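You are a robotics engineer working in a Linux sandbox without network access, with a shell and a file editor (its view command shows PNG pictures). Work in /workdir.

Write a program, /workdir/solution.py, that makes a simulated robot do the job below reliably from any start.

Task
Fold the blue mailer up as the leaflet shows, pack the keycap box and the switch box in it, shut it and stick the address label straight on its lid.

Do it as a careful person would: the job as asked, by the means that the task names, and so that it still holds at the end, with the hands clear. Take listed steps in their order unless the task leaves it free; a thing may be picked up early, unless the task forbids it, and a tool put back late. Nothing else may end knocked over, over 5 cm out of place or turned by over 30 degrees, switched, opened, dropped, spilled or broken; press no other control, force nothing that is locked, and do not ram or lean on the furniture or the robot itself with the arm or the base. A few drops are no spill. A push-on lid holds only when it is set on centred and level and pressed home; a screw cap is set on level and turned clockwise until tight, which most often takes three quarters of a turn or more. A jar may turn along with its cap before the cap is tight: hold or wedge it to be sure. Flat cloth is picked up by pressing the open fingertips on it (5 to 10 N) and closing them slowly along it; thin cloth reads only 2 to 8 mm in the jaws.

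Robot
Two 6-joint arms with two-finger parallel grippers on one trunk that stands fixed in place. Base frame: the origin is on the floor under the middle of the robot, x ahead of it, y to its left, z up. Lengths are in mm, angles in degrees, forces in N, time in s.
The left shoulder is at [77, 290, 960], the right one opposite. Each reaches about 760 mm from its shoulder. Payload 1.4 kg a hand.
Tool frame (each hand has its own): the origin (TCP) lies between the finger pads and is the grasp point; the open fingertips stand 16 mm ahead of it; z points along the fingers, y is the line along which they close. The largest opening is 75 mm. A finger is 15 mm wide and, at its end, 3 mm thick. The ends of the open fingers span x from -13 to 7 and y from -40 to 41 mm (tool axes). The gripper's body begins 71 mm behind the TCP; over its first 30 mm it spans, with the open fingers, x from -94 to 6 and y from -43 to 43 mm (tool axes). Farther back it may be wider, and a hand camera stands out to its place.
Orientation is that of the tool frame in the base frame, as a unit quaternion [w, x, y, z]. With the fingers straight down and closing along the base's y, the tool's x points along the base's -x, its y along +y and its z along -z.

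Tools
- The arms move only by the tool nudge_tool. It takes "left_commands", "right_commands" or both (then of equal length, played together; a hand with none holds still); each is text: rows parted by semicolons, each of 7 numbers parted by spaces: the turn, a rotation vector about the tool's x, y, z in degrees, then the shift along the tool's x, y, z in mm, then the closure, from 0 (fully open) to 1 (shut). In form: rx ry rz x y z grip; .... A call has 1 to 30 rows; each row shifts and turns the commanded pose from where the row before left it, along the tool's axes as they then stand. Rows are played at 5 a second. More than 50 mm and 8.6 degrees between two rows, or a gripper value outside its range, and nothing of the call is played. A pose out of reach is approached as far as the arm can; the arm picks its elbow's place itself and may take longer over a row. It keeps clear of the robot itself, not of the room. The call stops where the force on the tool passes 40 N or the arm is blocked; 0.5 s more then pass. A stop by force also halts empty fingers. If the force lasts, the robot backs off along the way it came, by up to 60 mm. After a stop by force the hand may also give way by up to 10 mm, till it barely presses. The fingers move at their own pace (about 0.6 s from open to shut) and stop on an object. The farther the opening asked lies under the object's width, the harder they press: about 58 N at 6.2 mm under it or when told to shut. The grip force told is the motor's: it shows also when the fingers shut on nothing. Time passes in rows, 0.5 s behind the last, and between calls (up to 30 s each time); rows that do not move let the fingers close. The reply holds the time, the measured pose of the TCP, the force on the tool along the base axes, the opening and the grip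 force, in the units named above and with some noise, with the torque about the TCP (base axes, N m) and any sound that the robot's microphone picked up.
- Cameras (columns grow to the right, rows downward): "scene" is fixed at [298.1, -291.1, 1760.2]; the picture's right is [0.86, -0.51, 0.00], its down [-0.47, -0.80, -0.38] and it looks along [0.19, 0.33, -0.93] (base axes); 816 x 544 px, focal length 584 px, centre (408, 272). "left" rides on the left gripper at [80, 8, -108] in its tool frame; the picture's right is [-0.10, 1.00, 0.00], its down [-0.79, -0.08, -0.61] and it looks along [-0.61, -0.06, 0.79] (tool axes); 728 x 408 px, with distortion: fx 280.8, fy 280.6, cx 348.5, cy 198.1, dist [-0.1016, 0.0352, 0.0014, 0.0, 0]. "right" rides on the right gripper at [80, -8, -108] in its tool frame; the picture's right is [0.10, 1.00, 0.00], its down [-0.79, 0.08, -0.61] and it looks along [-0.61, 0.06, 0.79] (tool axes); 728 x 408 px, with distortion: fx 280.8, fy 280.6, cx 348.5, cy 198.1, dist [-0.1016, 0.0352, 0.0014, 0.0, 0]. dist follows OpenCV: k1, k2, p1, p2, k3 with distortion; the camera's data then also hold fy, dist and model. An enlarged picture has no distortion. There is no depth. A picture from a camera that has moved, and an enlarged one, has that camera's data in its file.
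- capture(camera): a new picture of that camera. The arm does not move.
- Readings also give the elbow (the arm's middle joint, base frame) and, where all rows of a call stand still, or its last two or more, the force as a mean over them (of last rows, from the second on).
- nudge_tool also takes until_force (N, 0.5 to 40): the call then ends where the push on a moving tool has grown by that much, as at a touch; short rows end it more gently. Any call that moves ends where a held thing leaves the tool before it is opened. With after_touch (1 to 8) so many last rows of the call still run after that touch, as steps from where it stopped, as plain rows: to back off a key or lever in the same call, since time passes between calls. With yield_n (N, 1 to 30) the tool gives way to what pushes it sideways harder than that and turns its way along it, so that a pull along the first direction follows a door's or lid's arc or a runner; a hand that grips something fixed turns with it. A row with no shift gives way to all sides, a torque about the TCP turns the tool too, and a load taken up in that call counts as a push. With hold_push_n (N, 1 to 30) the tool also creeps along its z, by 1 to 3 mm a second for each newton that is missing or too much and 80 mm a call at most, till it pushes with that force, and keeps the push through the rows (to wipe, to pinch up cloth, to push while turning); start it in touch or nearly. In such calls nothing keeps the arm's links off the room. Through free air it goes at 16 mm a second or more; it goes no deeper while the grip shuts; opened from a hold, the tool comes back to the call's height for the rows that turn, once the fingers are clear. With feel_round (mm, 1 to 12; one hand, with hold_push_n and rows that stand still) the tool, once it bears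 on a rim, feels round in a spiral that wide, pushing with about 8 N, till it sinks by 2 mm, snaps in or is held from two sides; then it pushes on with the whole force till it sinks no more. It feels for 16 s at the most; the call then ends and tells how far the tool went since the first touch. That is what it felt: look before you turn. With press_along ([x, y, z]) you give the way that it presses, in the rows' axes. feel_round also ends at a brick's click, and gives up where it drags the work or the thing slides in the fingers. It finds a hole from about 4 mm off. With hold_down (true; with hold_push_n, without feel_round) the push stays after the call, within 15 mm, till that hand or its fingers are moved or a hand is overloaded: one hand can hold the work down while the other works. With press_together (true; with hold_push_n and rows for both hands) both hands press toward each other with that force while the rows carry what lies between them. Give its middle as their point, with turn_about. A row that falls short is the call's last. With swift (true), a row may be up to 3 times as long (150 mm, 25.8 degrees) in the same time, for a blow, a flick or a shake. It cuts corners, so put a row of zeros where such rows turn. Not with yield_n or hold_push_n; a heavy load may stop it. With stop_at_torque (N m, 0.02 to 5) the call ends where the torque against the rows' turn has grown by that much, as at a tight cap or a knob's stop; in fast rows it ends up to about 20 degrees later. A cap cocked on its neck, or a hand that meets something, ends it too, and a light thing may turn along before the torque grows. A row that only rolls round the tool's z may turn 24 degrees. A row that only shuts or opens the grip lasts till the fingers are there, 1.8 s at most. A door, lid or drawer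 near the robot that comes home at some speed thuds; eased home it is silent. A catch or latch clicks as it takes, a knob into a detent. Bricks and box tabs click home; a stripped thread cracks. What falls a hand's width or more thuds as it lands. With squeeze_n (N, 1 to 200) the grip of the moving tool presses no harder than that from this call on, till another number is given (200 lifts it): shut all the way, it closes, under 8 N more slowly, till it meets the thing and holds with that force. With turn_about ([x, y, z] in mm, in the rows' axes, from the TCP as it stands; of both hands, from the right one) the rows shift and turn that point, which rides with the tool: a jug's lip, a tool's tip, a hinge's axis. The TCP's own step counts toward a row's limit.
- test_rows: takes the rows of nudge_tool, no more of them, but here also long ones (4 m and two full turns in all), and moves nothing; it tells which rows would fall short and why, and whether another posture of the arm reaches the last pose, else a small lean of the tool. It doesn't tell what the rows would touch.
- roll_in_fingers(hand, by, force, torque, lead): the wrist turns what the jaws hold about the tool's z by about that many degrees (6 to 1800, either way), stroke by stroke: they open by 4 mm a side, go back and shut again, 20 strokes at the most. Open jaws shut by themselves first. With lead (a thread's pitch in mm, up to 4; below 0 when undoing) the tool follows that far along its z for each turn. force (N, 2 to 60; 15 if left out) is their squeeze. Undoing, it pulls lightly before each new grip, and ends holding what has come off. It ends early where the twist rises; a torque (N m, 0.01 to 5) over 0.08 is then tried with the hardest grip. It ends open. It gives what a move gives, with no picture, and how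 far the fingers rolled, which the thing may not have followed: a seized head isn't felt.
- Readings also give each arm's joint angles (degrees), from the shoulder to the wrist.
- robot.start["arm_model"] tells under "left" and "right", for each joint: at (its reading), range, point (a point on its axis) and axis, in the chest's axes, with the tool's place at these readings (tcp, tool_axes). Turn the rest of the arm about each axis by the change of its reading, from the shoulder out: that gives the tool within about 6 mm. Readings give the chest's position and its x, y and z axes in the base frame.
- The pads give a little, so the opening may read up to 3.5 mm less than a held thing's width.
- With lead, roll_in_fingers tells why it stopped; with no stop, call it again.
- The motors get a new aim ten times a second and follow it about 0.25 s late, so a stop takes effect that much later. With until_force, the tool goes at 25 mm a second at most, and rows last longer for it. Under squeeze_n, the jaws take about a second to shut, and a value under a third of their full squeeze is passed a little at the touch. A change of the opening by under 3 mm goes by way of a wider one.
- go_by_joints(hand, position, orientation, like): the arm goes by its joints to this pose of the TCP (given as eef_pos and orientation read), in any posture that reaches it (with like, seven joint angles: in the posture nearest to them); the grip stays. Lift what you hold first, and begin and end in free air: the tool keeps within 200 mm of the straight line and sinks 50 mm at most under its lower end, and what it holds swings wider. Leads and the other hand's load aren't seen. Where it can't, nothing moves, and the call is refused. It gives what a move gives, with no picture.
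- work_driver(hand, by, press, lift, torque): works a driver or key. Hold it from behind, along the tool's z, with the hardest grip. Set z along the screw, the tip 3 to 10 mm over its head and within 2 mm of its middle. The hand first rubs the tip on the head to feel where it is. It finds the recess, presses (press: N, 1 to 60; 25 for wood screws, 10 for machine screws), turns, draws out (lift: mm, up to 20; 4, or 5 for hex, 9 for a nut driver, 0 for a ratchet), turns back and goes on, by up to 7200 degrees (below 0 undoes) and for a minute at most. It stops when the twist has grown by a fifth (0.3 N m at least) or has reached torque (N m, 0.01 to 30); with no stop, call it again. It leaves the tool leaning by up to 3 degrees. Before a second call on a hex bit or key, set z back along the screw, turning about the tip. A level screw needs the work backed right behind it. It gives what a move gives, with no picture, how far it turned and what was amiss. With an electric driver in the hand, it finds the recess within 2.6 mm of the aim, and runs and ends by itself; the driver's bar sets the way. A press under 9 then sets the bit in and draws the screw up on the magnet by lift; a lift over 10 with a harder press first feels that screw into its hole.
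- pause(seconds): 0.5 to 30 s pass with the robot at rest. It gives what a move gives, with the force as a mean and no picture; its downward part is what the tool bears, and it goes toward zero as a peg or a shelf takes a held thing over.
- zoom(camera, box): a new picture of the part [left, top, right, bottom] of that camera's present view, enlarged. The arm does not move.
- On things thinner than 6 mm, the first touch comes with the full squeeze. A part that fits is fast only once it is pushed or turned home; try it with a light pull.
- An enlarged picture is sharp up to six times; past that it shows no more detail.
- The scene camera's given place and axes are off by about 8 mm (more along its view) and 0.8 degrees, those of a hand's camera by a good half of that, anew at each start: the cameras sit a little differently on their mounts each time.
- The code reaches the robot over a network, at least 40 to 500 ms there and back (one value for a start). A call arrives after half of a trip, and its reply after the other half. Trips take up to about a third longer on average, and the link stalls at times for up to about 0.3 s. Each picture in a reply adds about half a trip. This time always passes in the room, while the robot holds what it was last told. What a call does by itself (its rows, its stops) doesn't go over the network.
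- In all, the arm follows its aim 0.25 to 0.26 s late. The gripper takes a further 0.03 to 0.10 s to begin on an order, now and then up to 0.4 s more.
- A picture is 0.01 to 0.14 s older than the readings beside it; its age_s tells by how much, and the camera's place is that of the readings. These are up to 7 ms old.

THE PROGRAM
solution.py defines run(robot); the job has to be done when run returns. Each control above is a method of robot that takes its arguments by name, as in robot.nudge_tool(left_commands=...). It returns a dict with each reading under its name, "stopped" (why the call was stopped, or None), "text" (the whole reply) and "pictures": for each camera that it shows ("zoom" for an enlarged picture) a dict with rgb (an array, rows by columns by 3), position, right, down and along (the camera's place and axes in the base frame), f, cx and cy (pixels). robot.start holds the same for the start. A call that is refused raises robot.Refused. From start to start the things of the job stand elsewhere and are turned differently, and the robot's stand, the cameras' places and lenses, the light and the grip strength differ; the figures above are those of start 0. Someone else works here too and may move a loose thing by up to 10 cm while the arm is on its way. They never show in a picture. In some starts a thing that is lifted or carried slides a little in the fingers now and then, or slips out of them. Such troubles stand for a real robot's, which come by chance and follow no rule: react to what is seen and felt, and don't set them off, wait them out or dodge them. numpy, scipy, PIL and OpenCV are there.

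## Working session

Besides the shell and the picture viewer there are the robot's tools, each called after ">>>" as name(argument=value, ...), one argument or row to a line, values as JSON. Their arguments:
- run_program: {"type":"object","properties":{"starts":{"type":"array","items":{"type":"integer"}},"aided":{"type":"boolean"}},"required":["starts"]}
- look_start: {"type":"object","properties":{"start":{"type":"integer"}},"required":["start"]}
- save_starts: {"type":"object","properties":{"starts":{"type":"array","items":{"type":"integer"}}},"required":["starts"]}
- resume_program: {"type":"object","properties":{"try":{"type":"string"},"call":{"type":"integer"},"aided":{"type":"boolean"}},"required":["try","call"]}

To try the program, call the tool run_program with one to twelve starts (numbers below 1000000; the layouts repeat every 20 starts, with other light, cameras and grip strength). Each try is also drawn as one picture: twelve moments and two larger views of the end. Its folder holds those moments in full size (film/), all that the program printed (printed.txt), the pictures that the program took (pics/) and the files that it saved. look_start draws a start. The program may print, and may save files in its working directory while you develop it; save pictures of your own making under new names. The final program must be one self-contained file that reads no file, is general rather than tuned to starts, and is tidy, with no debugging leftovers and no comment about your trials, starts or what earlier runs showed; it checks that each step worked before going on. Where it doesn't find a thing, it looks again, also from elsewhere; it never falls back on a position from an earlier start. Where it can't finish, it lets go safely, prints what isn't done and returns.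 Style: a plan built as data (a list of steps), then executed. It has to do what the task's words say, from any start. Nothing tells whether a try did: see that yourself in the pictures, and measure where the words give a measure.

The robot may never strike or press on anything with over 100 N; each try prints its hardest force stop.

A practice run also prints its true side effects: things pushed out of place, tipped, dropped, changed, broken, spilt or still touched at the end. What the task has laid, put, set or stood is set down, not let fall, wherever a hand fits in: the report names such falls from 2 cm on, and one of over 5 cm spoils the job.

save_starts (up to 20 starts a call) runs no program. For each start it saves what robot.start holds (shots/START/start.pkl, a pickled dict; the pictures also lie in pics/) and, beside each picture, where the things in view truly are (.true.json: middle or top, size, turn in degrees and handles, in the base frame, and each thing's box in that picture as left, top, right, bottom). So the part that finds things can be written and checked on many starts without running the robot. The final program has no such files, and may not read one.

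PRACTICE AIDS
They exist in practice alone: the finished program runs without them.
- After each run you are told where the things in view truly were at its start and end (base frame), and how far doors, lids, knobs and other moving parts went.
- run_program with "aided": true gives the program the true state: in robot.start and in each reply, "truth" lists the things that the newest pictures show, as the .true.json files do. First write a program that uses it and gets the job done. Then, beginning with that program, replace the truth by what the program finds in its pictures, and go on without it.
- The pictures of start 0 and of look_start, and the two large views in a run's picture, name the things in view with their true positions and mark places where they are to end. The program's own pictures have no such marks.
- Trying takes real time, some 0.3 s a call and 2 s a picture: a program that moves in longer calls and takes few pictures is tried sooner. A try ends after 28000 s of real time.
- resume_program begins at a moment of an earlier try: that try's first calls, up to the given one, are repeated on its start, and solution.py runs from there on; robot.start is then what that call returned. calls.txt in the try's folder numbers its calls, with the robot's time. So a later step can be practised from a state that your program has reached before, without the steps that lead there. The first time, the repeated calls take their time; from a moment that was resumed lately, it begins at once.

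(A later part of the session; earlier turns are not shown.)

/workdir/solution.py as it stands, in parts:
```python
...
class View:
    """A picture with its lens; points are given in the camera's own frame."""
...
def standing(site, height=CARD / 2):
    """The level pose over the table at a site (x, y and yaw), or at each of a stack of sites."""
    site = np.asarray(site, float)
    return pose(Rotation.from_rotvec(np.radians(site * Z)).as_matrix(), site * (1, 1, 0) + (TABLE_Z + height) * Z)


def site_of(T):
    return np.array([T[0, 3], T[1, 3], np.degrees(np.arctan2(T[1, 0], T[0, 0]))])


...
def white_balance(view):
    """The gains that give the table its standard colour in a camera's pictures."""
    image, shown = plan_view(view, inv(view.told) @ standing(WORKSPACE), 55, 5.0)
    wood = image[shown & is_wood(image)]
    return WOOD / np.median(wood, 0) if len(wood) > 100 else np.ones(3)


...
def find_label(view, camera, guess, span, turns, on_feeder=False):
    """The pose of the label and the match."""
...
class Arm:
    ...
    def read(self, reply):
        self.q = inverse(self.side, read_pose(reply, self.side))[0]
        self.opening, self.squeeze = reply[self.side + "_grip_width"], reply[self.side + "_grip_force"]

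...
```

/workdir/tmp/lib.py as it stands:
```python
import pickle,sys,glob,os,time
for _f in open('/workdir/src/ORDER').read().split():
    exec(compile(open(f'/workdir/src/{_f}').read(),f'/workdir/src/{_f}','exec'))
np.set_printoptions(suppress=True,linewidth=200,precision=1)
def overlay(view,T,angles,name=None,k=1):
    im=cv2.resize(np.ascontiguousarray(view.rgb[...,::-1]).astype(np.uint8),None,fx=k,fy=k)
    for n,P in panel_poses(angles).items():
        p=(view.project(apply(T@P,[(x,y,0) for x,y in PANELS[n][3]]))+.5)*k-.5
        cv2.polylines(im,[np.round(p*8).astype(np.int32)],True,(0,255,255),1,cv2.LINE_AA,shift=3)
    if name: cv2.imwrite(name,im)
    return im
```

```bash
cd /workdir && (for f in $(cat src/ORDER); do cat src/$f; done) > solution.py; awk 'length>140' solution.py; grep -n cramped solution.py; for d in runs/135_start*; do echo -n "${d: -3} $(date -r $d/calls.txt +%H:%M:%S) $(date -r $d/solution.py +%H:%M:%S); "; done; echo; python3 - <<'EOF' &
exec(open('/workdir/tmp/lib.py').read());import json
d='/workdir/runs/135_start103/pics/'
def load(n,g=1.0):
    p=json.load(open(d+n+'.json'));p['rgb']=cv2.imread(d+n+'.png')[...,::-1];return View('left',p,None,g)
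f=sorted(glob.glob(d+'*left.png'))[0];g=white_balance(load(os.path.basename(f)[:-4]))
for n in ('508','517','526','553','560'):
    v=load(n+'_left',g);l,m=find_label(v,v.told,standing((489,-210,-68),75),30,np.arange(-12,13,4));print(f[-12:],n,site_of(l),round(float(m),2))
EOF
CAUGHT="left wing" W=330 ./dry 11 | grep -E "cpu|wing|shut|pack|Error|Trace"; wait
```

```text
100 00:00:00 09:35:12; 101 00:00:00 09:34:34; 102 00:00:00 09:35:15; 103 00:00:00 09:35:13; 104 00:00:00 09:34:33; 105 00:00:00 09:34:32; 106 00:00:00 09:34:34; 107 00:00:00 09:33:54; 108 00:00:00 09:35:13; 109 00:00:00 09:33:55; 110 00:00:00 09:33:55; 111 00:00:00 09:33:55; 
000_left.png 508 [ 498.9 -213.   -79. ] 0.44
000_left.png 517 [ 499.6 -212.8  -79. ] 0.46
000_left.png 526 [ 499.8 -213.5  -79. ] 0.46
000_left.png 553 [ 502.2 -213.1  -87. ] 0.44
000_left.png 560 [ 464.6 -255.2  -67. ] 0.11
11 cpu 42 robot s 606 
  fold right wing in: <01> [380,55,-105]:16
  fold left wing in: <0> [410,85,-68]:16 <00>
  shut lid: <l> [380,55,-45]:16
```

>>> run_program(
  starts=[102,106,112,113,114,115,116,117,118,119,120,121],
  aided=false,
)

```text
start 102: the program ran to its end; ended at 1274 s after 640 calls; force stops 0; side effects: none; picture: runs/136_start102/film.png
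truly, at the start (base frame, mm): blue mailer middle [239.0, 103.0, 741.0], turned -79.0 degrees; keycap box middle [356.0, 335.0, 748.0], turned 178.0 degrees; blue mailer inside top [243.0, 104.0, 743.0], turned -79.0 degrees; switch box middle [217.0, -183.0, 748.0], turned 101.0 degrees; address label middle [354.0, -130.0, 815.0], turned -121.0 degrees; blue mailer right wall top middle [266.0, -35.0, 741.0], turned to -0.0 degrees (shut 90.0, open 0.0); blue mailer right outer wall middle [260.0, -4.0, 741.0], turned to -0.0 degrees (shut 90.0, open 0.0); blue mailer right inner wall middle [271.0, -66.0, 741.0], turned to -0.0 degrees (shut 90.0, open 0.0); blue mailer right back ear middle [334.0, 21.0, 741.0], turned to 0.0 degrees (shut 90.0, open 0.0); blue mailer right front ear middle [182.0, -9.0, 741.0], turned to -0.0 degrees (shut 90.0, open 0.0); label feeder middle [390.0, -152.0, 777.0], turned -121.0 degrees; blue mailer back wall middle [317.0, 118.0, 741.0], turned to -0.0 degrees (shut 90.0, open 0.0); blue mailer right lid wing middle [410.0, 45.0, 741.0], turned to 0.0 degrees (shut 90.0, open 0.0); blue mailer front wall middle [162.0, 88.0, 741.0], turned to 0.0 degrees (shut 90.0, open 0.0); blue mailer left back ear middle [297.0, 215.0, 741.0], turned to 0.0 degrees (shut 90.0, open 0.0); blue mailer lid middle [393.0, 133.0, 741.0], turned to -0.0 degrees (shut 90.0, open 0.0)
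truly, at the end (base frame, mm): blue mailer middle [400.0, 58.0, 741.0], turned -38.0 degrees; address label middle [413.0, 43.0, 798.0], turned -38.0 degrees; blue plug middle [341.0, 464.0, 748.0], turned 90.0 degrees; red plug middle [293.0, 464.0, 748.0], turned 90.0 degrees; yellow plug middle [245.0, 488.0, 748.0], turned 90.0 degrees; chip heat sink middle [445.0, -395.0, 748.0], turned -90.0 degrees; processor middle [445.0, -465.0, 757.0], turned -90.0 degrees; green plug middle [197.0, 488.0, 748.0], turned 90.0 degrees; label feeder middle [390.0, -152.0, 777.0], turned -121.0 degrees; processor cooler middle [555.0, -465.0, 761.0], turned -90.0 degrees; cooler fan middle [555.0, -375.0, 747.0], turned -90.0 degrees; blue mailer left wall top middle [339.0, 105.0, 799.0], turned to 79.5 degrees (shut 90.0, open 0.0); blue mailer left outer wall middle [337.0, 107.0, 770.0], turned to 89.6 degrees (shut 90.0, open 0.0); blue mailer left inner wall middle [342.0, 103.0, 772.0], turned to 99.7 degrees (shut 90.0, open 0.0); blue mailer left lid wing middle [347.0, 100.0, 776.0], turned to 94.1 degrees (shut 90.0, open 0.0); blue mailer left front ear middle [321.0, 82.0, 769.0], turned to 89.4 degrees (shut 90.0, open 0.0)
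truly, parts that move: blue mailer right wall top turns from 90 (shut) to 0 (open) degrees: -0 at the start, -0 to 87.3 on the way, 85.1 at the end; blue mailer right outer wall turns from 90 (shut) to 0 (open) degrees: -0 at the start, -0.1 to 90.5 on the way, 89.5 at the end; blue mailer right inner wall turns from 90 (shut) to 0 (open) degrees: -0 at the start, -0 to 111.1 on the way, 94.2 at the end; blue mailer right back ear turns from 90 (shut) to 0 (open) degrees: 0 at the start, -3.5 to 152.5 on the way, 89.6 at the end; blue mailer right front ear turns from 90 (shut) to 0 (open) degrees: -0 at the start, -8.5 to 164 on the way, 89.4 at the end; blue mailer back wall turns from 90 (shut) to 0 (open) degrees: -0 at the start, -0.1 to 137.1 on the way, 91.3 at the end; blue mailer right lid wing turns from 90 (shut) to 0 (open) degrees: 0 at the start, -0.6 to 166.1 on the way, 93.3 at the end; blue mailer front wall turns from 90 (shut) to 0 (open) degrees: 0 at the start, 0 to 138.9 on the way, 89 at the end
Could not bend the front wall's edge up: there is no room on the table for this.
Could not raise the front wall: there is no room on the table for this.
Could not raise the front wall: the right arm was stopped (out of reach).
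Could not pack the keycap box: the keycap box isn't where it was.
Could not fold the right wing in: the flap caught on something.
Could not fold the left wing in: the wing sprang back.
Could not shut the lid: the mailer isn't where it was.
Done: the mailer is folded, packed, shut and labelled.

start 106: the program ran to its end; ended at 1488 s after 717 calls; force stops 1, the hardest at 40 N; side effects: none; picture: runs/136_start106/film.png
truly, at the start (base frame, mm): blue mailer middle [301.0, 111.0, 741.0], turned -69.0 degrees; keycap box middle [584.0, 268.0, 748.0], turned 54.0 degrees; blue mailer inside top [305.0, 112.0, 743.0], turned -69.0 degrees; switch box middle [441.0, -108.0, 748.0], turned -34.0 degrees; address label middle [535.0, -73.0, 815.0], turned -88.0 degrees; blue mailer left back ear middle [337.0, 231.0, 741.0], turned to 0.0 degrees (shut 90.0, open 0.0); blue mailer left outer wall middle [261.0, 212.0, 741.0], turned to -0.0 degrees (shut 90.0, open 0.0); blue mailer left wall top middle [250.0, 242.0, 741.0], turned to -0.0 degrees (shut 90.0, open 0.0); blue mailer back wall middle [375.0, 140.0, 741.0], turned to -0.0 degrees (shut 90.0, open 0.0); blue mailer left lid wing middle [414.0, 251.0, 741.0], turned to 0.0 degrees (shut 90.0, open 0.0); blue mailer left inner wall middle [238.0, 271.0, 741.0], turned to -0.0 degrees (shut 90.0, open 0.0); blue mailer lid middle [447.0, 168.0, 741.0], turned to -0.0 degrees (shut 90.0, open 0.0); blue mailer left front ear middle [193.0, 175.0, 741.0], turned to -0.0 degrees (shut 90.0, open 0.0); blue mailer front wall middle [228.0, 82.0, 741.0], turned to 0.0 degrees (shut 90.0, open 0.0); blue mailer tuck flap middle [515.0, 194.0, 741.0], turned to -0.0 degrees (shut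 90.0, open 0.0); blue mailer right back ear middle [409.0, 47.0, 741.0], turned to 0.0 degrees (shut 90.0, open 0.0)
truly, at the end (base frame, mm): blue mailer middle [362.0, 237.0, 741.0], turned -64.0 degrees; keycap box middle [584.0, 268.0, 748.0], turned 54.0 degrees; blue mailer inside top [366.0, 239.0, 743.0], turned -64.0 degrees; switch box middle [441.0, -108.0, 748.0], turned -34.0 degrees; address label middle [535.0, -73.0, 815.0], turned -88.0 degrees; blue mailer left lid wing middle [428.0, 369.0, 822.0], turned to 0.3 degrees (shut 90.0, open 0.0); blue mailer tuck flap middle [496.0, 302.0, 888.0], turned to 6.2 degrees (shut 90.0, open 0.0); blue mailer left back ear middle [379.0, 334.0, 776.0], turned to 82.4 degrees (shut 90.0, open 0.0); blue mailer left front ear middle [303.0, 290.0, 770.0], turned to 98.1 degrees (shut 90.0, open 0.0); blue mailer lid middle [467.0, 288.0, 821.0], turned to 22.9 degrees (shut 90.0, open 0.0); blue mailer left inner wall middle [287.0, 392.0, 742.0], turned to -0.1 degrees (shut 90.0, open 0.0); blue mailer left wall top middle [301.0, 364.0, 742.0], turned to -0.1 degrees (shut 90.0, open 0.0); blue mailer left outer wall middle [315.0, 335.0, 742.0], turned to 0.1 degrees (shut 90.0, open 0.0); blue mailer front wall middle [315.0, 215.0, 770.0], turned to 87.2 degrees (shut 90.0, open 0.0); red plug middle [343.0, 514.0, 748.0], turned 90.0 degrees; blue mailer back wall middle [427.0, 269.0, 760.0], turned to 39.8 degrees (shut 90.0, open 0.0)
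truly, parts that move: blue mailer left back ear turns from 90 (shut) to 0 (open) degrees: 0 at the start, 0 to 143.2 on the way, 82.4 at the end; blue mailer left outer wall turns from 90 (shut) to 0 (open) degrees: -0 at the start, -0 to 0.7 on the way, 0.1 at the end; blue mailer left wall top turns from 90 (shut) to 0 (open) degrees: -0 at the start, -0.1 to -0 on the way, -0.1 at the end; blue mailer back wall turns from 90 (shut) to 0 (open) degrees: -0 at the start, -0.1 to 115.6 on the way, 39.8 at the end; blue mailer left lid wing turns from 90 (shut) to 0 (open) degrees: 0 at the start, 0 to 0.5 on the way, 0.3 at the end; blue mailer left inner wall turns from 90 (shut) to 0 (open) degrees: -0 at the start, -0.1 to -0 on the way, -0.1 at the end; blue mailer lid turns from 90 (shut) to 0 (open) degrees: -0 at the start, -0.1 to 47.5 on the way, 22.9 at the end; blue mailer left front ear turns from 90 (shut) to 0 (open) degrees: -0 at the start, -27.9 to 164.3 on the way, 98.1 at the end
Could not fold the left ears in: an ear sprang back.
Could not fold the left ears in: an ear sprang back.
Could not fold the right ears in: an ear sprang back.
Could not fold the right ears in: an ear sprang back.
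Could not fold the right ears in: an ear sprang back.
Could not fold the right ears in: an ear sprang back.
Could not fold the right ears in: an ear sprang back.
Could not fold the right ears in: an ear sprang back.
Could not fold the right ears in: an ear sprang back.
Could not fold the right ears in: an ear sprang back.
Could not fold the right ears in: an ear sprang back.
Could not fold the right ears in: an ear sprang back.
Not done: fold the right ears in; fold the left side; fold the right side; pack the keycap box; pack the switch box; fold the tuck flap over; fold the right wing in; fold the left wing in; shut the lid; take the label; lay the label on the lid; press the label on; see the label lie straight.

start 112: the program ran to its end; ended at 800 s after 460 calls; force stops 0; side effects: none; picture: runs/136_start112/film.png
truly, at the start (base frame, mm): blue mailer middle [474.0, 69.0, 741.0], turned -104.0 degrees; keycap box middle [702.0, 215.0, 748.0], turned -111.0 degrees; blue mailer inside top [478.0, 68.0, 743.0], turned -104.0 degrees; switch box middle [477.0, -209.0, 748.0], turned 69.0 degrees; address label middle [623.0, -270.0, 815.0], turned -67.0 degrees; blue mailer front wall middle [398.0, 89.0, 741.0], turned to 0.0 degrees (shut 90.0, open 0.0); blue mailer left front ear middle [424.0, 184.0, 741.0], turned to -0.0 degrees (shut 90.0, open 0.0); blue mailer right front ear middle [375.0, -8.0, 741.0], turned to -0.0 degrees (shut 90.0, open 0.0); blue mailer left outer wall middle [501.0, 175.0, 741.0], turned to -0.0 degrees (shut 90.0, open 0.0); blue mailer right outer wall middle [447.0, -37.0, 741.0], turned to -0.0 degrees (shut 90.0, open 0.0); blue mailer left wall top middle [509.0, 206.0, 741.0], turned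 to -0.0 degrees (shut 90.0, open 0.0); blue mailer right wall top middle [440.0, -67.0, 741.0], turned to -0.0 degrees (shut 90.0, open 0.0); blue mailer left inner wall middle [517.0, 236.0, 741.0], turned to -0.0 degrees (shut 90.0, open 0.0); processor middle [595.0, -565.0, 757.0], turned -90.0 degrees; chip heat sink middle [595.0, -495.0, 748.0], turned -90.0 degrees; processor rest middle [595.0, -565.0, 747.0], turned -90.0 degrees
truly, at the end (base frame, mm): blue mailer middle [387.0, 79.0, 741.0], turned -89.0 degrees; keycap box middle [702.0, 215.0, 748.0], turned -111.0 degrees; blue mailer inside top [391.0, 79.0, 743.0], turned -89.0 degrees; switch box middle [477.0, -209.0, 748.0], turned 69.0 degrees; address label middle [623.0, -270.0, 815.0], turned -67.0 degrees; green plug middle [347.0, 388.0, 748.0], turned 90.0 degrees; yellow plug middle [395.0, 388.0, 748.0], turned 90.0 degrees; red plug middle [443.0, 364.0, 748.0], turned 90.0 degrees; blue mailer left lid wing middle [442.0, 169.0, 847.0], turned to 0.1 degrees (shut 90.0, open 0.0); blue plug middle [491.0, 364.0, 748.0], turned 90.0 degrees; blue mailer left wall top middle [385.0, 156.0, 799.0], turned to 82.5 degrees (shut 90.0, open 0.0); blue mailer left front ear middle [353.0, 155.0, 771.0], turned to 89.4 degrees (shut 90.0, open 0.0); blue mailer left outer wall middle [385.0, 159.0, 770.0], turned to 89.5 degrees (shut 90.0, open 0.0); blue mailer tuck flap middle [447.0, 80.0, 921.0], turned to 1.1 degrees (shut 90.0, open 0.0); blue mailer left inner wall middle [385.0, 152.0, 772.0], turned to 96.7 degrees (shut 90.0, open 0.0); blue mailer left back ear middle [416.0, 156.0, 770.0], turned to 89.4 degrees (shut 90.0, open 0.0)
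truly, parts that move: blue mailer front wall turns from 90 (shut) to 0 (open) degrees: 0 at the start, 0 to 143 on the way, 82.6 at the end; blue mailer left front ear turns from 90 (shut) to 0 (open) degrees: -0 at the start, -18.5 to 162.5 on the way, 89.4 at the end; blue mailer right front ear turns from 90 (shut) to 0 (open) degrees: -0 at the start, -18.5 to 165.6 on the way, 89.4 at the end; blue mailer left outer wall turns from 90 (shut) to 0 (open) degrees: -0 at the start, -0 to 91.5 on the way, 89.5 at the end; blue mailer right outer wall turns from 90 (shut) to 0 (open) degrees: -0 at the start, -0.1 to 90.9 on the way, 89.5 at the end; blue mailer left wall top turns from 90 (shut) to 0 (open) degrees: -0 at the start, -0 to 94.7 on the way, 82.5 at the end; blue mailer right wall top turns from 90 (shut) to 0 (open) degrees: -0 at the start, -0 to 84.8 on the way, 81.9 at the end; blue mailer left inner wall turns from 90 (shut) to 0 (open) degrees: -0 at the start, -0 to 109.9 on the way, 96.7 at the end
Could not fold the left side: the mailer isn't where it was.
Could not fold the left side: the side's tab didn't click home.
Could not pack the keycap box: the keycap box isn't where it was.
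Could not pack the keycap box: the keycap box isn't where it was.
Could not pack the keycap box: the keycap box isn't where it was.
Could not pack the keycap box: the keycap box isn't where it was.
Could not pack the keycap box: the keycap box isn't where it was.
Could not pack the keycap box: the keycap box isn't where it was.
Could not pack the keycap box: the keycap box isn't where it was.
Could not pack the keycap box: the keycap box isn't where it was.
Could not pack the keycap box: the keycap box isn't where it was.
Could not pack the keycap box: the keycap box isn't where it was.
Not done: pack the keycap box; pack the switch box; fold the tuck flap over; fold the right wing in; fold the left wing in; shut the lid; take the label; lay the label on the lid; press the label on; see the label lie straight.

start 113: the program ran to its end; ended at 1130 s after 547 calls; force stops 0; side effects: none; picture: runs/136_start113/film.png
truly, at the start (base frame, mm): blue mailer middle [295.0, -7.0, 741.0], turned -107.0 degrees; keycap box middle [516.0, 125.0, 748.0], turned 123.0 degrees; blue mailer inside top [299.0, -8.0, 743.0], turned -107.0 degrees; switch box middle [297.0, -249.0, 748.0], turned 137.0 degrees; address label middle [456.0, -246.0, 815.0], turned -74.0 degrees; blue mailer left outer wall middle [328.0, 97.0, 741.0], turned to -0.0 degrees (shut 90.0, open 0.0); blue mailer left wall top middle [338.0, 128.0, 741.0], turned to -0.0 degrees (shut 90.0, open 0.0); blue mailer right back ear middle [340.0, -124.0, 741.0], turned to 0.0 degrees (shut 90.0, open 0.0); blue mailer left back ear middle [399.0, 64.0, 741.0], turned to 0.0 degrees (shut 90.0, open 0.0); blue mailer left front ear middle [251.0, 111.0, 741.0], turned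 to -0.0 degrees (shut 90.0, open 0.0); blue mailer left inner wall middle [347.0, 157.0, 741.0], turned to -0.0 degrees (shut 90.0, open 0.0); blue mailer right lid wing middle [418.0, -139.0, 741.0], turned to 0.0 degrees (shut 90.0, open 0.0); blue mailer right inner wall middle [244.0, -171.0, 741.0], turned to -0.0 degrees (shut 90.0, open 0.0); blue mailer right wall top middle [253.0, -141.0, 741.0], turned to -0.0 degrees (shut 90.0, open 0.0); label feeder middle [497.0, -234.0, 777.0], turned -74.0 degrees; blue mailer right outer wall middle [263.0, -111.0, 741.0], turned to -0.0 degrees (shut 90.0, open 0.0)
truly, at the end (base frame, mm): blue mailer middle [379.0, 79.0, 741.0], turned -63.0 degrees; address label middle [390.0, 59.0, 798.0], turned -63.0 degrees; yellow plug middle [295.0, 388.0, 748.0], turned 90.0 degrees; red plug middle [343.0, 364.0, 748.0], turned 90.0 degrees; green plug middle [247.0, 388.0, 748.0], turned 90.0 degrees; blue plug middle [391.0, 364.0, 748.0], turned 90.0 degrees; blue mailer left wall top middle [343.0, 148.0, 799.0], turned to 83.2 degrees (shut 90.0, open 0.0); label feeder middle [497.0, -234.0, 777.0], turned -74.0 degrees; chip heat sink middle [495.0, -495.0, 748.0], turned -90.0 degrees; blue mailer left outer wall middle [342.0, 151.0, 770.0], turned to 89.5 degrees (shut 90.0, open 0.0); blue mailer left inner wall middle [345.0, 145.0, 772.0], turned to 96.0 degrees (shut 90.0, open 0.0); blue mailer left lid wing middle [348.0, 141.0, 776.0], turned to 90.8 degrees (shut 90.0, open 0.0); blue mailer left front ear middle [317.0, 134.0, 769.0], turned to 89.4 degrees (shut 90.0, open 0.0); processor middle [495.0, -565.0, 757.0], turned -90.0 degrees; processor rest middle [495.0, -565.0, 747.0], turned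 -90.0 degrees; blue mailer lid middle [379.0, 80.0, 796.0], turned to 91.4 degrees (shut 90.0, open 0.0)
truly, parts that move: blue mailer left outer wall turns from 90 (shut) to 0 (open) degrees: -0 at the start, -0.1 to 91 on the way, 89.5 at the end; blue mailer left wall top turns from 90 (shut) to 0 (open) degrees: -0 at the start, -0 to 97.7 on the way, 83.2 at the end; blue mailer right back ear turns from 90 (shut) to 0 (open) degrees: 0 at the start, -0.9 to 137.5 on the way, 89.4 at the end; blue mailer left back ear turns from 90 (shut) to 0 (open) degrees: 0 at the start, -6.2 to 157.7 on the way, 89.4 at the end; blue mailer left front ear turns from 90 (shut) to 0 (open) degrees: -0 at the start, -27.9 to 164.7 on the way, 89.4 at the end; blue mailer left inner wall turns from 90 (shut) to 0 (open) degrees: -0 at the start, -0 to 109.7 on the way, 96 at the end; blue mailer right lid wing turns from 90 (shut) to 0 (open) degrees: 0 at the start, -0.5 to 166.4 on the way, 93.3 at the end; blue mailer right inner wall turns from 90 (shut) to 0 (open) degrees: -0 at the start, -0 to 111.5 on the way, 92.9 at the end
Done: the mailer is folded, packed, shut and labelled.

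start 114: the program ran to its end; ended at 975 s after 518 calls; force stops 0; side effects: none; picture: runs/136_start114/film.png
truly, at the start (base frame, mm): blue mailer middle [282.0, 89.0, 741.0], turned -100.0 degrees; keycap box middle [431.0, 309.0, 748.0], turned 47.0 degrees; blue mailer inside top [286.0, 88.0, 743.0], turned -100.0 degrees; switch box middle [290.0, -191.0, 748.0], turned -15.0 degrees; address label middle [412.0, -159.0, 815.0], turned -85.0 degrees; blue mailer right back ear middle [340.0, -22.0, 741.0], turned to 0.0 degrees (shut 90.0, open 0.0); blue mailer right inner wall middle [251.0, -80.0, 741.0], turned to -0.0 degrees (shut 90.0, open 0.0); blue mailer right wall top middle [257.0, -50.0, 741.0], turned to -0.0 degrees (shut 90.0, open 0.0); label feeder middle [455.0, -155.0, 777.0], turned -85.0 degrees; blue mailer right outer wall middle [262.0, -19.0, 741.0], turned to -0.0 degrees (shut 90.0, open 0.0); blue mailer right lid wing middle [420.0, -27.0, 741.0], turned to 0.0 degrees (shut 90.0, open 0.0); blue mailer back wall middle [360.0, 75.0, 741.0], turned to -0.0 degrees (shut 90.0, open 0.0); blue mailer right front ear middle [188.0, 5.0, 741.0], turned to -0.0 degrees (shut 90.0, open 0.0); blue mailer left outer wall middle [301.0, 196.0, 741.0], turned to -0.0 degrees (shut 90.0, open 0.0); blue mailer lid middle [436.0, 61.0, 741.0], turned to -0.0 degrees (shut 90.0, open 0.0); blue mailer left wall top middle [307.0, 227.0, 741.0], turned to -0.0 degrees (shut 90.0, open 0.0)
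truly, at the end (base frame, mm): blue mailer middle [492.0, 118.0, 741.0], turned -113.0 degrees; address label middle [476.0, 94.0, 798.0], turned -113.0 degrees; red plug middle [293.0, 414.0, 748.0], turned 90.0 degrees; blue plug middle [341.0, 414.0, 748.0], turned 90.0 degrees; yellow plug middle [245.0, 438.0, 748.0], turned 90.0 degrees; green plug middle [197.0, 438.0, 748.0], turned 90.0 degrees; chip heat sink middle [445.0, -445.0, 748.0], turned -90.0 degrees; processor middle [445.0, -515.0, 757.0], turned -90.0 degrees; processor rest middle [445.0, -515.0, 747.0], turned -90.0 degrees; label feeder middle [455.0, -155.0, 777.0], turned -85.0 degrees; cooler fan middle [555.0, -425.0, 747.0], turned -90.0 degrees; blue mailer left front ear middle [496.0, 200.0, 769.0], turned to 89.4 degrees (shut 90.0, open 0.0); blue mailer left wall top middle [522.0, 189.0, 799.0], turned to 84.4 degrees (shut 90.0, open 0.0); processor cooler middle [555.0, -515.0, 761.0], turned -90.0 degrees; blue mailer front wall middle [445.0, 138.0, 770.0], turned to 89.1 degrees (shut 90.0, open 0.0); blue mailer left outer wall middle [524.0, 192.0, 770.0], turned to 89.5 degrees (shut 90.0, open 0.0)
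truly, parts that move: blue mailer right back ear turns from 90 (shut) to 0 (open) degrees: 0 at the start, -5.3 to 157.2 on the way, 89.4 at the end; blue mailer right inner wall turns from 90 (shut) to 0 (open) degrees: -0 at the start, -0 to 111.3 on the way, 89.2 at the end; blue mailer right wall top turns from 90 (shut) to 0 (open) degrees: -0 at the start, -0 to 94.8 on the way, 90.1 at the end; blue mailer right outer wall turns from 90 (shut) to 0 (open) degrees: -0 at the start, -0.1 to 90.5 on the way, 89.5 at the end; blue mailer right lid wing turns from 90 (shut) to 0 (open) degrees: 0 at the start, -1 to 164 on the way, 92 at the end; blue mailer back wall turns from 90 (shut) to 0 (open) degrees: -0 at the start, -0 to 138.4 on the way, 91.3 at the end; blue mailer right front ear turns from 90 (shut) to 0 (open) degrees: -0 at the start, -16.8 to 162 on the way, 89.4 at the end; blue mailer left outer wall turns from 90 (shut) to 0 (open) degrees: -0 at the start, -0 to 92 on the way, 89.5 at the end
Done: the mailer is folded, packed, shut and labelled.

start 115: the program ran to its end; ended at 1063 s after 623 calls; force stops 0; side effects: none; picture: runs/136_start115/film.png
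truly, at the start (base frame, mm): blue mailer middle [294.0, 21.0, 741.0], turned -68.0 degrees; keycap box middle [425.0, 252.0, 748.0], turned 174.0 degrees; blue mailer inside top [298.0, 22.0, 743.0], turned -68.0 degrees; switch box middle [214.0, -161.0, 748.0], turned 29.0 degrees; address label middle [431.0, -185.0, 815.0], turned -96.0 degrees; blue mailer right wall top middle [347.0, -110.0, 741.0], turned to -0.0 degrees (shut 90.0, open 0.0); blue mailer right inner wall middle [359.0, -139.0, 741.0], turned to -0.0 degrees (shut 90.0, open 0.0); blue mailer right outer wall middle [335.0, -80.0, 741.0], turned to -0.0 degrees (shut 90.0, open 0.0); blue mailer right front ear middle [259.0, -100.0, 741.0], turned to -0.0 degrees (shut 90.0, open 0.0); blue mailer right back ear middle [403.0, -42.0, 741.0], turned to 0.0 degrees (shut 90.0, open 0.0); label feeder middle [474.0, -190.0, 777.0], turned -96.0 degrees; blue mailer left back ear middle [329.0, 141.0, 741.0], turned to 0.0 degrees (shut 90.0, open 0.0); blue mailer left outer wall middle [253.0, 122.0, 741.0], turned to -0.0 degrees (shut 90.0, open 0.0); blue mailer left wall top middle [241.0, 151.0, 741.0], turned to -0.0 degrees (shut 90.0, open 0.0); blue mailer front wall middle [221.0, -9.0, 741.0], turned to 0.0 degrees (shut 90.0, open 0.0); blue mailer left inner wall middle [229.0, 180.0, 741.0], turned to -0.0 degrees (shut 90.0, open 0.0)
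truly, at the end (base frame, mm): blue mailer middle [423.0, 27.0, 741.0], turned -119.0 degrees; blue mailer inside top [426.0, 25.0, 743.0], turned -119.0 degrees; address label middle [411.0, 5.0, 798.0], turned -119.0 degrees; blue plug middle [341.0, 364.0, 748.0], turned 90.0 degrees; red plug middle [293.0, 364.0, 748.0], turned 90.0 degrees; yellow plug middle [245.0, 388.0, 748.0], turned 90.0 degrees; green plug middle [197.0, 388.0, 748.0], turned 90.0 degrees; chip heat sink middle [445.0, -495.0, 748.0], turned -90.0 degrees; processor middle [445.0, -565.0, 757.0], turned -90.0 degrees; processor rest middle [445.0, -565.0, 747.0], turned -90.0 degrees; label feeder middle [474.0, -190.0, 777.0], turned -96.0 degrees; cooler fan middle [555.0, -475.0, 747.0], turned -90.0 degrees; blue mailer left wall top middle [460.0, 95.0, 799.0], turned to 84.5 degrees (shut 90.0, open 0.0); processor cooler middle [555.0, -565.0, 761.0], turned -90.0 degrees; blue mailer left outer wall middle [462.0, 98.0, 770.0], turned to 89.5 degrees (shut 90.0, open 0.0); blue mailer left inner wall middle [458.0, 92.0, 771.0], turned to 94.8 degrees (shut 90.0, open 0.0)
truly, parts that move: blue mailer right wall top turns from 90 (shut) to 0 (open) degrees: -0 at the start, -0 to 98.1 on the way, 89.9 at the end; blue mailer right inner wall turns from 90 (shut) to 0 (open) degrees: -0 at the start, -0 to 110.5 on the way, 89.4 at the end; blue mailer right outer wall turns from 90 (shut) to 0 (open) degrees: -0 at the start, -0.9 to 90.5 on the way, 89.5 at the end; blue mailer right front ear turns from 90 (shut) to 0 (open) degrees: -0 at the start, -41.8 to 163.6 on the way, 89.4 at the end; blue mailer right back ear turns from 90 (shut) to 0 (open) degrees: 0 at the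 start, -5.6 to 157.3 on the way, 89.4 at the end; blue mailer left back ear turns from 90 (shut) to 0 (open) degrees: 0 at the start, -0.9 to 169.8 on the way, 89.4 at the end; blue mailer left outer wall turns from 90 (shut) to 0 (open) degrees: -0 at the start, -0 to 90.9 on the way, 89.5 at the end; blue mailer left wall top turns from 90 (shut) to 0 (open) degrees: -0 at the start, -0 to 95.4 on the way, 84.5 at the end
Could not bend the front wall's edge up: there is no room on the table for this.
Could not raise the front wall: there is no room on the table for this.
Done: the mailer is folded, packed, shut and labelled.

start 116: the program ran to its end; ended at 842 s after 456 calls; force stops 0; side effects: none; picture: runs/136_start116/film.png
truly, at the start (base frame, mm): blue mailer middle [410.0, 19.0, 741.0], turned -62.0 degrees; keycap box middle [628.0, 242.0, 748.0], turned -110.0 degrees; blue mailer inside top [413.0, 20.0, 743.0], turned -62.0 degrees; switch box middle [400.0, -291.0, 748.0], turned 157.0 degrees; address label middle [600.0, -189.0, 815.0], turned -68.0 degrees; blue mailer left wall top middle [344.0, 143.0, 741.0], turned to -0.0 degrees (shut 90.0, open 0.0); blue mailer left inner wall middle [330.0, 171.0, 741.0], turned to -0.0 degrees (shut 90.0, open 0.0); blue mailer left outer wall middle [359.0, 115.0, 741.0], turned to -0.0 degrees (shut 90.0, open 0.0); blue mailer left front ear middle [295.0, 70.0, 741.0], turned to -0.0 degrees (shut 90.0, open 0.0); blue mailer right front ear middle [387.0, -105.0, 741.0], turned to -0.0 degrees (shut 90.0, open 0.0); blue mailer front wall middle [340.0, -18.0, 741.0], turned to 0.0 degrees (shut 90.0, open 0.0); blue mailer left back ear middle [433.0, 142.0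, 741.0], turned to 0.0 degrees (shut 90.0, open 0.0); blue mailer right outer wall middle [460.0, -78.0, 741.0], turned to -0.0 degrees (shut 90.0, open 0.0); blue mailer right wall top middle [475.0, -106.0, 741.0], turned to -0.0 degrees (shut 90.0, open 0.0); blue mailer back wall middle [480.0, 55.0, 741.0], turned to -0.0 degrees (shut 90.0, open 0.0); blue mailer right inner wall middle [489.0, -134.0, 741.0], turned to -0.0 degrees (shut 90.0, open 0.0)
truly, at the end (base frame, mm): blue mailer middle [396.0, 90.0, 741.0], turned -54.0 degrees; address label middle [410.0, 77.0, 798.0], turned -54.0 degrees; green plug middle [347.0, 388.0, 748.0], turned 90.0 degrees; yellow plug middle [395.0, 388.0, 748.0], turned 90.0 degrees; red plug middle [443.0, 364.0, 748.0], turned 90.0 degrees; blue plug middle [491.0, 364.0, 748.0], turned 90.0 degrees; blue mailer left wall top middle [350.0, 152.0, 799.0], turned to 83.1 degrees (shut 90.0, open 0.0); blue mailer left outer wall middle [348.0, 154.0, 770.0], turned to 89.5 degrees (shut 90.0, open 0.0); blue mailer left lid wing middle [356.0, 145.0, 776.0], turned to 91.6 degrees (shut 90.0, open 0.0); blue mailer left inner wall middle [352.0, 149.0, 772.0], turned to 96.1 degrees (shut 90.0, open 0.0); blue mailer left front ear middle [327.0, 134.0, 769.0], turned to 89.5 degrees (shut 90.0, open 0.0); blue mailer lid middle [396.0, 90.0, 796.0], turned to 91.1 degrees (shut 90.0, open 0.0); blue mailer back wall middle [436.0, 119.0, 770.0], turned to 91.3 degrees (shut 90.0, open 0.0); chip heat sink middle [595.0, -495.0, 748.0], turned -90.0 degrees; blue mailer tuck flap middle [357.0, 61.0, 769.0], turned to 88.5 degrees (shut 90.0, open 0.0); blue mailer front wall middle [355.0, 59.0, 770.0], turned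 to 88.9 degrees (shut 90.0, open 0.0)
truly, parts that move: blue mailer left wall top turns from 90 (shut) to 0 (open) degrees: -0 at the start, -0.1 to 96 on the way, 83.1 at the end; blue mailer left inner wall turns from 90 (shut) to 0 (open) degrees: -0 at the start, -0 to 110 on the way, 96.1 at the end; blue mailer left outer wall turns from 90 (shut) to 0 (open) degrees: -0 at the start, -0 to 91.1 on the way, 89.5 at the end; blue mailer left front ear turns from 90 (shut) to 0 (open) degrees: -0 at the start, -18.2 to 162.7 on the way, 89.5 at the end; blue mailer right front ear turns from 90 (shut) to 0 (open) degrees: -0 at the start, -18.2 to 165.5 on the way, 89.5 at the end; blue mailer front wall turns from 90 (shut) to 0 (open) degrees: 0 at the start, 0 to 142.9 on the way, 88.9 at the end; blue mailer left back ear turns from 90 (shut) to 0 (open) degrees: 0 at the start, -0.9 to 156.9 on the way, 89.4 at the end; blue mailer right outer wall turns from 90 (shut) to 0 (open) degrees: -0 at the start, -0.2 to 90.7 on the way, 89.5 at the end
Done: the mailer is folded, packed, shut and labelled.

start 117: the program ran to its end; ended at 911 s after 460 calls; force stops 0; side effects: none; picture: runs/136_start117/film.png
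truly, at the start (base frame, mm): blue mailer middle [391.0, -27.0, 741.0], turned -98.0 degrees; keycap box middle [557.0, 157.0, 748.0], turned 163.0 degrees; blue mailer inside top [395.0, -27.0, 743.0], turned -98.0 degrees; switch box middle [278.0, -253.0, 748.0], turned 6.0 degrees; address label middle [465.0, -260.0, 815.0], turned -75.0 degrees; yellow plug middle [295.0, 388.0, 748.0], turned 90.0 degrees; red plug middle [343.0, 364.0, 748.0], turned 90.0 degrees; blue plug middle [391.0, 364.0, 748.0], turned 90.0 degrees; blue mailer right inner wall middle [368.0, -197.0, 741.0], turned to -0.0 degrees (shut 90.0, open 0.0); blue mailer right wall top middle [373.0, -166.0, 741.0], turned to -0.0 degrees (shut 90.0, open 0.0); blue mailer right outer wall middle [377.0, -135.0, 741.0], turned to -0.0 degrees (shut 90.0, open 0.0); blue mailer right front ear middle [301.0, -114.0, 741.0], turned to -0.0 degrees (shut 90.0, open 0.0); label feeder middle [506.0, -248.0, 777.0], turned -75.0 degrees; blue mailer right back ear middle [455.0, -135.0, 741.0], turned to 0.0 degrees (shut 90.0, open 0.0); blue mailer front wall middle [313.0, -16.0, 741.0], turned to 0.0 degrees (shut 90.0, open 0.0); blue mailer right lid wing middle [535.0, -136.0, 741.0], turned to 0.0 degrees (shut 90.0, open 0.0)
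truly, at the end (base frame, mm): blue mailer middle [389.0, 106.0, 741.0], turned -60.0 degrees; address label middle [403.0, 87.0, 798.0], turned -61.0 degrees; yellow plug middle [295.0, 388.0, 748.0], turned 90.0 degrees; red plug middle [343.0, 364.0, 748.0], turned 90.0 degrees; blue plug middle [391.0, 364.0, 748.0], turned 90.0 degrees; blue mailer left wall top middle [350.0, 173.0, 799.0], turned to 81.2 degrees (shut 90.0, open 0.0); blue mailer left outer wall middle [349.0, 176.0, 770.0], turned to 89.6 degrees (shut 90.0, open 0.0); blue mailer left lid wing middle [356.0, 166.0, 776.0], turned to 91.0 degrees (shut 90.0, open 0.0); blue mailer left inner wall middle [352.0, 170.0, 772.0], turned to 98.0 degrees (shut 90.0, open 0.0); label feeder middle [506.0, -248.0, 777.0], turned -75.0 degrees; chip heat sink middle [495.0, -495.0, 748.0], turned -90.0 degrees; blue mailer left front ear middle [325.0, 158.0, 769.0], turned to 89.5 degrees (shut 90.0, open 0.0); processor middle [495.0, -565.0, 757.0], turned -90.0 degrees; processor rest middle [495.0, -565.0, 747.0], turned -90.0 degrees; blue mailer lid middle [389.0, 106.0, 796.0], turned to 91.3 degrees (shut 90.0, open 0.0); blue mailer back wall middle [432.0, 131.0, 770.0], turned to 91.3 degrees (shut 90.0, open 0.0)
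truly, parts that move: blue mailer right inner wall turns from 90 (shut) to 0 (open) degrees: -0 at the start, -0 to 110.9 on the way, 92.4 at the end; blue mailer right wall top turns from 90 (shut) to 0 (open) degrees: -0 at the start, -0 to 91 on the way, 86.8 at the end; blue mailer right outer wall turns from 90 (shut) to 0 (open) degrees: -0 at the start, -0 to 90.5 on the way, 89.5 at the end; blue mailer right front ear turns from 90 (shut) to 0 (open) degrees: -0 at the start, -18 to 164.9 on the way, 89.5 at the end; blue mailer right back ear turns from 90 (shut) to 0 (open) degrees: 0 at the start, -0.9 to 158 on the way, 89.4 at the end; blue mailer front wall turns from 90 (shut) to 0 (open) degrees: 0 at the start, 0 to 142.8 on the way, 87.6 at the end; blue mailer right lid wing turns from 90 (shut) to 0 (open) degrees: 0 at the start, -0.2 to 168.8 on the way, 95 at the end; blue mailer back wall turns from 90 (shut) to 0 (open) degrees: -0 at the start, -0.1 to 139 on the way, 91.3 at the end
Done: the mailer is folded, packed, shut and labelled.

start 118: the program ran to its end; ended at 1204 s after 551 calls; force stops 0; side effects: none; picture: runs/136_start118/film.png
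truly, at the start (base frame, mm): blue mailer middle [321.0, 25.0, 741.0], turned -71.0 degrees; keycap box middle [460.0, 270.0, 748.0], turned -4.0 degrees; blue mailer inside top [324.0, 26.0, 743.0], turned -71.0 degrees; switch box middle [276.0, -189.0, 748.0], turned -133.0 degrees; address label middle [519.0, -200.0, 815.0], turned -73.0 degrees; blue mailer right front ear middle [280.0, -94.0, 741.0], turned to -0.0 degrees (shut 90.0, open 0.0); blue mailer right wall top middle [367.0, -108.0, 741.0], turned to -0.0 degrees (shut 90.0, open 0.0); blue mailer right outer wall middle [357.0, -78.0, 741.0], turned to -0.0 degrees (shut 90.0, open 0.0); blue mailer right inner wall middle [378.0, -137.0, 741.0], turned to -0.0 degrees (shut 90.0, open 0.0); blue mailer left outer wall middle [284.0, 128.0, 741.0], turned to -0.0 degrees (shut 90.0, open 0.0); blue mailer left back ear middle [361.0, 144.0, 741.0], turned to 0.0 degrees (shut 90.0, open 0.0); blue mailer left wall top middle [274.0, 158.0, 741.0], turned to -0.0 degrees (shut 90.0, open 0.0); blue mailer right back ear middle [427.0, -42.0, 741.0], turned to 0.0 degrees (shut 90.0, open 0.0); blue mailer back wall middle [395.0, 51.0, 741.0], turned to -0.0 degrees (shut 90.0, open 0.0); blue mailer front wall middle [246.0, -1.0, 741.0], turned to 0.0 degrees (shut 90.0, open 0.0); blue mailer left inner wall middle [263.0, 187.0, 741.0], turned to -0.0 degrees (shut 90.0, open 0.0)
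truly, at the end (base frame, mm): blue mailer middle [428.0, 61.0, 741.0], turned -79.0 degrees; blue mailer inside top [432.0, 62.0, 743.0], turned -79.0 degrees; address label middle [433.0, 37.0, 798.0], turned -80.0 degrees; yellow plug middle [295.0, 388.0, 748.0], turned 90.0 degrees; red plug middle [343.0, 364.0, 748.0], turned 90.0 degrees; green plug middle [247.0, 388.0, 748.0], turned 90.0 degrees; blue plug middle [391.0, 364.0, 748.0], turned 90.0 degrees; chip heat sink middle [495.0, -495.0, 748.0], turned -90.0 degrees; blue mailer left wall top middle [413.0, 137.0, 799.0], turned to 82.0 degrees (shut 90.0, open 0.0); processor middle [495.0, -565.0, 757.0], turned -90.0 degrees; processor rest middle [495.0, -565.0, 747.0], turned -90.0 degrees; blue mailer left outer wall middle [413.0, 140.0, 770.0], turned to 89.6 degrees (shut 90.0, open 0.0); blue mailer left front ear middle [385.0, 131.0, 769.0], turned to 89.4 degrees (shut 90.0, open 0.0); blue mailer left inner wall middle [414.0, 133.0, 772.0], turned to 97.2 degrees (shut 90.0, open 0.0); blue mailer left lid wing middle [417.0, 128.0, 776.0], turned to 94.2 degrees (shut 90.0, open 0.0); label feeder middle [560.0, -188.0, 777.0], turned -73.0 degrees
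truly, parts that move: blue mailer right front ear turns from 90 (shut) to 0 (open) degrees: -0 at the start, -21.9 to 163.3 on the way, 89.4 at the end; blue mailer right wall top turns from 90 (shut) to 0 (open) degrees: -0 at the start, -0 to 86.8 on the way, 78.9 at the end; blue mailer right outer wall turns from 90 (shut) to 0 (open) degrees: -0 at the start, -0.1 to 90.5 on the way, 89.6 at the end; blue mailer right inner wall turns from 90 (shut) to 0 (open) degrees: -0 at the start, -0 to 111.7 on the way, 100.3 at the end; blue mailer left outer wall turns from 90 (shut) to 0 (open) degrees: -0 at the start, -0 to 90.8 on the way, 89.6 at the end; blue mailer left back ear turns from 90 (shut) to 0 (open) degrees: 0 at the start, -1 to 162.6 on the way, 89.4 at the end; blue mailer left wall top turns from 90 (shut) to 0 (open) degrees: -0 at the start, -0 to 93 on the way, 82 at the end; blue mailer right back ear turns from 90 (shut) to 0 (open) degrees: 0 at the start, -5.1 to 159.5 on the way, 89.4 at the end
Could not fold the left wing in: the flap caught on something.
Could not shut the lid: the lid isn't shut.
Done: the mailer is folded, packed, shut and labelled.

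start 119: the program ran to its end; ended at 1045 s after 483 calls; force stops 0; side effects: none; picture: runs/136_start119/film.png
truly, at the start (base frame, mm): blue mailer middle [313.0, 106.0, 741.0], turned -77.0 degrees; keycap box middle [495.0, 354.0, 748.0], turned -173.0 degrees; blue mailer inside top [317.0, 107.0, 743.0], turned -77.0 degrees; switch box middle [224.0, -182.0, 748.0], turned 13.0 degrees; address label middle [410.0, -171.0, 815.0], turned -92.0 degrees; blue mailer right front ear middle [259.0, -8.0, 741.0], turned to -0.0 degrees (shut 90.0, open 0.0); blue mailer left back ear middle [367.0, 220.0, 741.0], turned to 0.0 degrees (shut 90.0, open 0.0); blue mailer left outer wall middle [289.0, 212.0, 741.0], turned to -0.0 degrees (shut 90.0, open 0.0); blue mailer left wall top middle [282.0, 243.0, 741.0], turned to -0.0 degrees (shut 90.0, open 0.0); blue mailer right wall top middle [344.0, -31.0, 741.0], turned to -0.0 degrees (shut 90.0, open 0.0); blue mailer right outer wall middle [337.0, 0.0, 741.0], turned to -0.0 degrees (shut 90.0, open 0.0); blue mailer right inner wall middle [351.0, -61.0, 741.0], turned to -0.0 degrees (shut 90.0, open 0.0); blue mailer left inner wall middle [275.0, 274.0, 741.0], turned to -0.0 degrees (shut 90.0, open 0.0); blue mailer back wall middle [390.0, 124.0, 741.0], turned to -0.0 degrees (shut 90.0, open 0.0); blue mailer left lid wing middle [446.0, 228.0, 741.0], turned to 0.0 degrees (shut 90.0, open 0.0); blue mailer left front ear middle [215.0, 185.0, 741.0], turned to -0.0 degrees (shut 90.0, open 0.0)
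truly, at the end (base frame, mm): blue mailer middle [344.0, 85.0, 741.0], turned -128.0 degrees; keycap box middle [495.0, 354.0, 748.0], turned -173.0 degrees; blue mailer inside top [348.0, 82.0, 743.0], turned -128.0 degrees; switch box middle [221.0, -190.0, 748.0], turned 12.0 degrees; address label middle [410.0, -171.0, 815.0], turned -92.0 degrees; blue plug middle [341.0, 464.0, 748.0], turned 90.0 degrees; red plug middle [293.0, 464.0, 748.0], turned 90.0 degrees; yellow plug middle [245.0, 488.0, 748.0], turned 90.0 degrees; chip heat sink middle [445.0, -395.0, 748.0], turned -90.0 degrees; processor middle [445.0, -465.0, 757.0], turned -90.0 degrees; processor rest middle [445.0, -465.0, 747.0], turned -90.0 degrees; green plug middle [197.0, 488.0, 748.0], turned 90.0 degrees; blue mailer left wall top middle [415.0, 176.0, 790.0], turned to 38.5 degrees (shut 90.0, open 0.0); blue mailer left inner wall middle [399.0, 155.0, 800.0], turned to 74.2 degrees (shut 90.0, open 0.0); blue mailer left lid wing middle [436.0, 127.0, 846.0], turned to 0.3 degrees (shut 90.0, open 0.0); blue mailer left front ear middle [365.0, 167.0, 772.0], turned to 87.4 degrees (shut 90.0, open 0.0)
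truly, parts that move: blue mailer right front ear turns from 90 (shut) to 0 (open) degrees: -0 at the start, -31 to 160 on the way, 92.3 at the end; blue mailer left back ear turns from 90 (shut) to 0 (open) degrees: 0 at the start, -0.8 to 167.5 on the way, 89.7 at the end; blue mailer left outer wall turns from 90 (shut) to 0 (open) degrees: -0 at the start, -0.2 to 91.6 on the way, 52.4 at the end; blue mailer left wall top turns from 90 (shut) to 0 (open) degrees: -0 at the start, -0 to 75.7 on the way, 38.5 at the end; blue mailer right wall top turns from 90 (shut) to 0 (open) degrees: -0 at the start, -0 to 0.6 on the way, 0.5 at the end; blue mailer right outer wall turns from 90 (shut) to 0 (open) degrees: -0 at the start, -0.3 to 4.6 on the way, 0.2 at the end; blue mailer right inner wall turns from 90 (shut) to 0 (open) degrees: -0 at the start, -0 to 0.3 on the way, 0.2 at the end; blue mailer left inner wall turns from 90 (shut) to 0 (open) degrees: -0 at the start, -0 to 124.9 on the way, 74.2 at the end
Could not fold the right ears in: an ear sprang back.
Could not fold the left side: the side's tab didn't click home.
Could not fold the left side: the mailer can't be made out.
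Could not fold the left side: the side's tab didn't click home.
Could not fold the left side: the right hand didn't get hold of the card.
Could not fold the left side: the right hand didn't get hold of the card.
Could not fold the left side: the right hand didn't get hold of the card.
Could not fold the left side: the right hand didn't get hold of the card.
Could not fold the left side: the right hand didn't get hold of the card.
Could not fold the left side: the right hand didn't get hold of the card.
Could not fold the left side: the right hand didn't get hold of the card.
Not done: fold the left side; fold the right side; pack the keycap box; pack the switch box; fold the tuck flap over; fold the right wing in; fold the left wing in; shut the lid; take the label; lay the label on the lid; press the label on; see the label lie straight.

start 120: the program ran to its end; ended at 1021 s after 479 calls; force stops 0; side effects: none; picture: runs/136_start120/film.png
truly, at the start (base frame, mm): blue mailer middle [442.0, 79.0, 741.0], turned -122.0 degrees; keycap box middle [621.0, 276.0, 748.0], turned -135.0 degrees; blue mailer inside top [445.0, 77.0, 743.0], turned -122.0 degrees; switch box middle [464.0, -206.0, 748.0], turned -98.0 degrees; address label middle [580.0, -156.0, 815.0], turned -110.0 degrees; green plug middle [347.0, 438.0, 748.0], turned 90.0 degrees; blue mailer right inner wall middle [349.0, -66.0, 741.0], turned to -0.0 degrees (shut 90.0, open 0.0); yellow plug middle [395.0, 438.0, 748.0], turned 90.0 degrees; blue mailer right wall top middle [366.0, -39.0, 741.0], turned to -0.0 degrees (shut 90.0, open 0.0); blue mailer right outer wall middle [383.0, -13.0, 741.0], turned to -0.0 degrees (shut 90.0, open 0.0); red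 plug middle [443.0, 414.0, 748.0], turned 90.0 degrees; blue mailer right front ear middle [323.0, 38.0, 741.0], turned to -0.0 degrees (shut 90.0, open 0.0); blue mailer right back ear middle [454.0, -46.0, 741.0], turned to 0.0 degrees (shut 90.0, open 0.0); blue plug middle [491.0, 414.0, 748.0], turned 90.0 degrees; blue mailer right lid wing middle [526.0, -80.0, 741.0], turned to 0.0 degrees (shut 90.0, open 0.0); blue mailer front wall middle [375.0, 122.0, 741.0], turned to 0.0 degrees (shut 90.0, open 0.0)
truly, at the end (base frame, mm): blue mailer middle [406.0, 72.0, 741.0], turned -58.0 degrees; address label middle [414.0, 61.0, 798.0], turned -58.0 degrees; green plug middle [347.0, 438.0, 748.0], turned 90.0 degrees; yellow plug middle [395.0, 438.0, 748.0], turned 90.0 degrees; red plug middle [443.0, 414.0, 748.0], turned 90.0 degrees; blue plug middle [491.0, 414.0, 748.0], turned 90.0 degrees; blue mailer left wall top middle [365.0, 137.0, 799.0], turned to 82.9 degrees (shut 90.0, open 0.0); blue mailer left outer wall middle [364.0, 140.0, 770.0], turned to 89.5 degrees (shut 90.0, open 0.0); blue mailer left inner wall middle [367.0, 134.0, 772.0], turned to 96.3 degrees (shut 90.0, open 0.0); blue mailer left lid wing middle [371.0, 130.0, 776.0], turned to 92.7 degrees (shut 90.0, open 0.0); blue mailer left front ear middle [341.0, 122.0, 769.0], turned to 89.4 degrees (shut 90.0, open 0.0); blue mailer lid middle [407.0, 72.0, 796.0], turned to 91.3 degrees (shut 90.0, open 0.0); blue mailer back wall middle [449.0, 98.0, 770.0], turned to 91.3 degrees (shut 90.0, open 0.0); chip heat sink middle [595.0, -445.0, 748.0], turned -90.0 degrees; processor middle [595.0, -515.0, 757.0], turned -90.0 degrees; blue mailer tuck flap middle [366.0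, 46.0, 769.0], turned to 88.2 degrees (shut 90.0, open 0.0)
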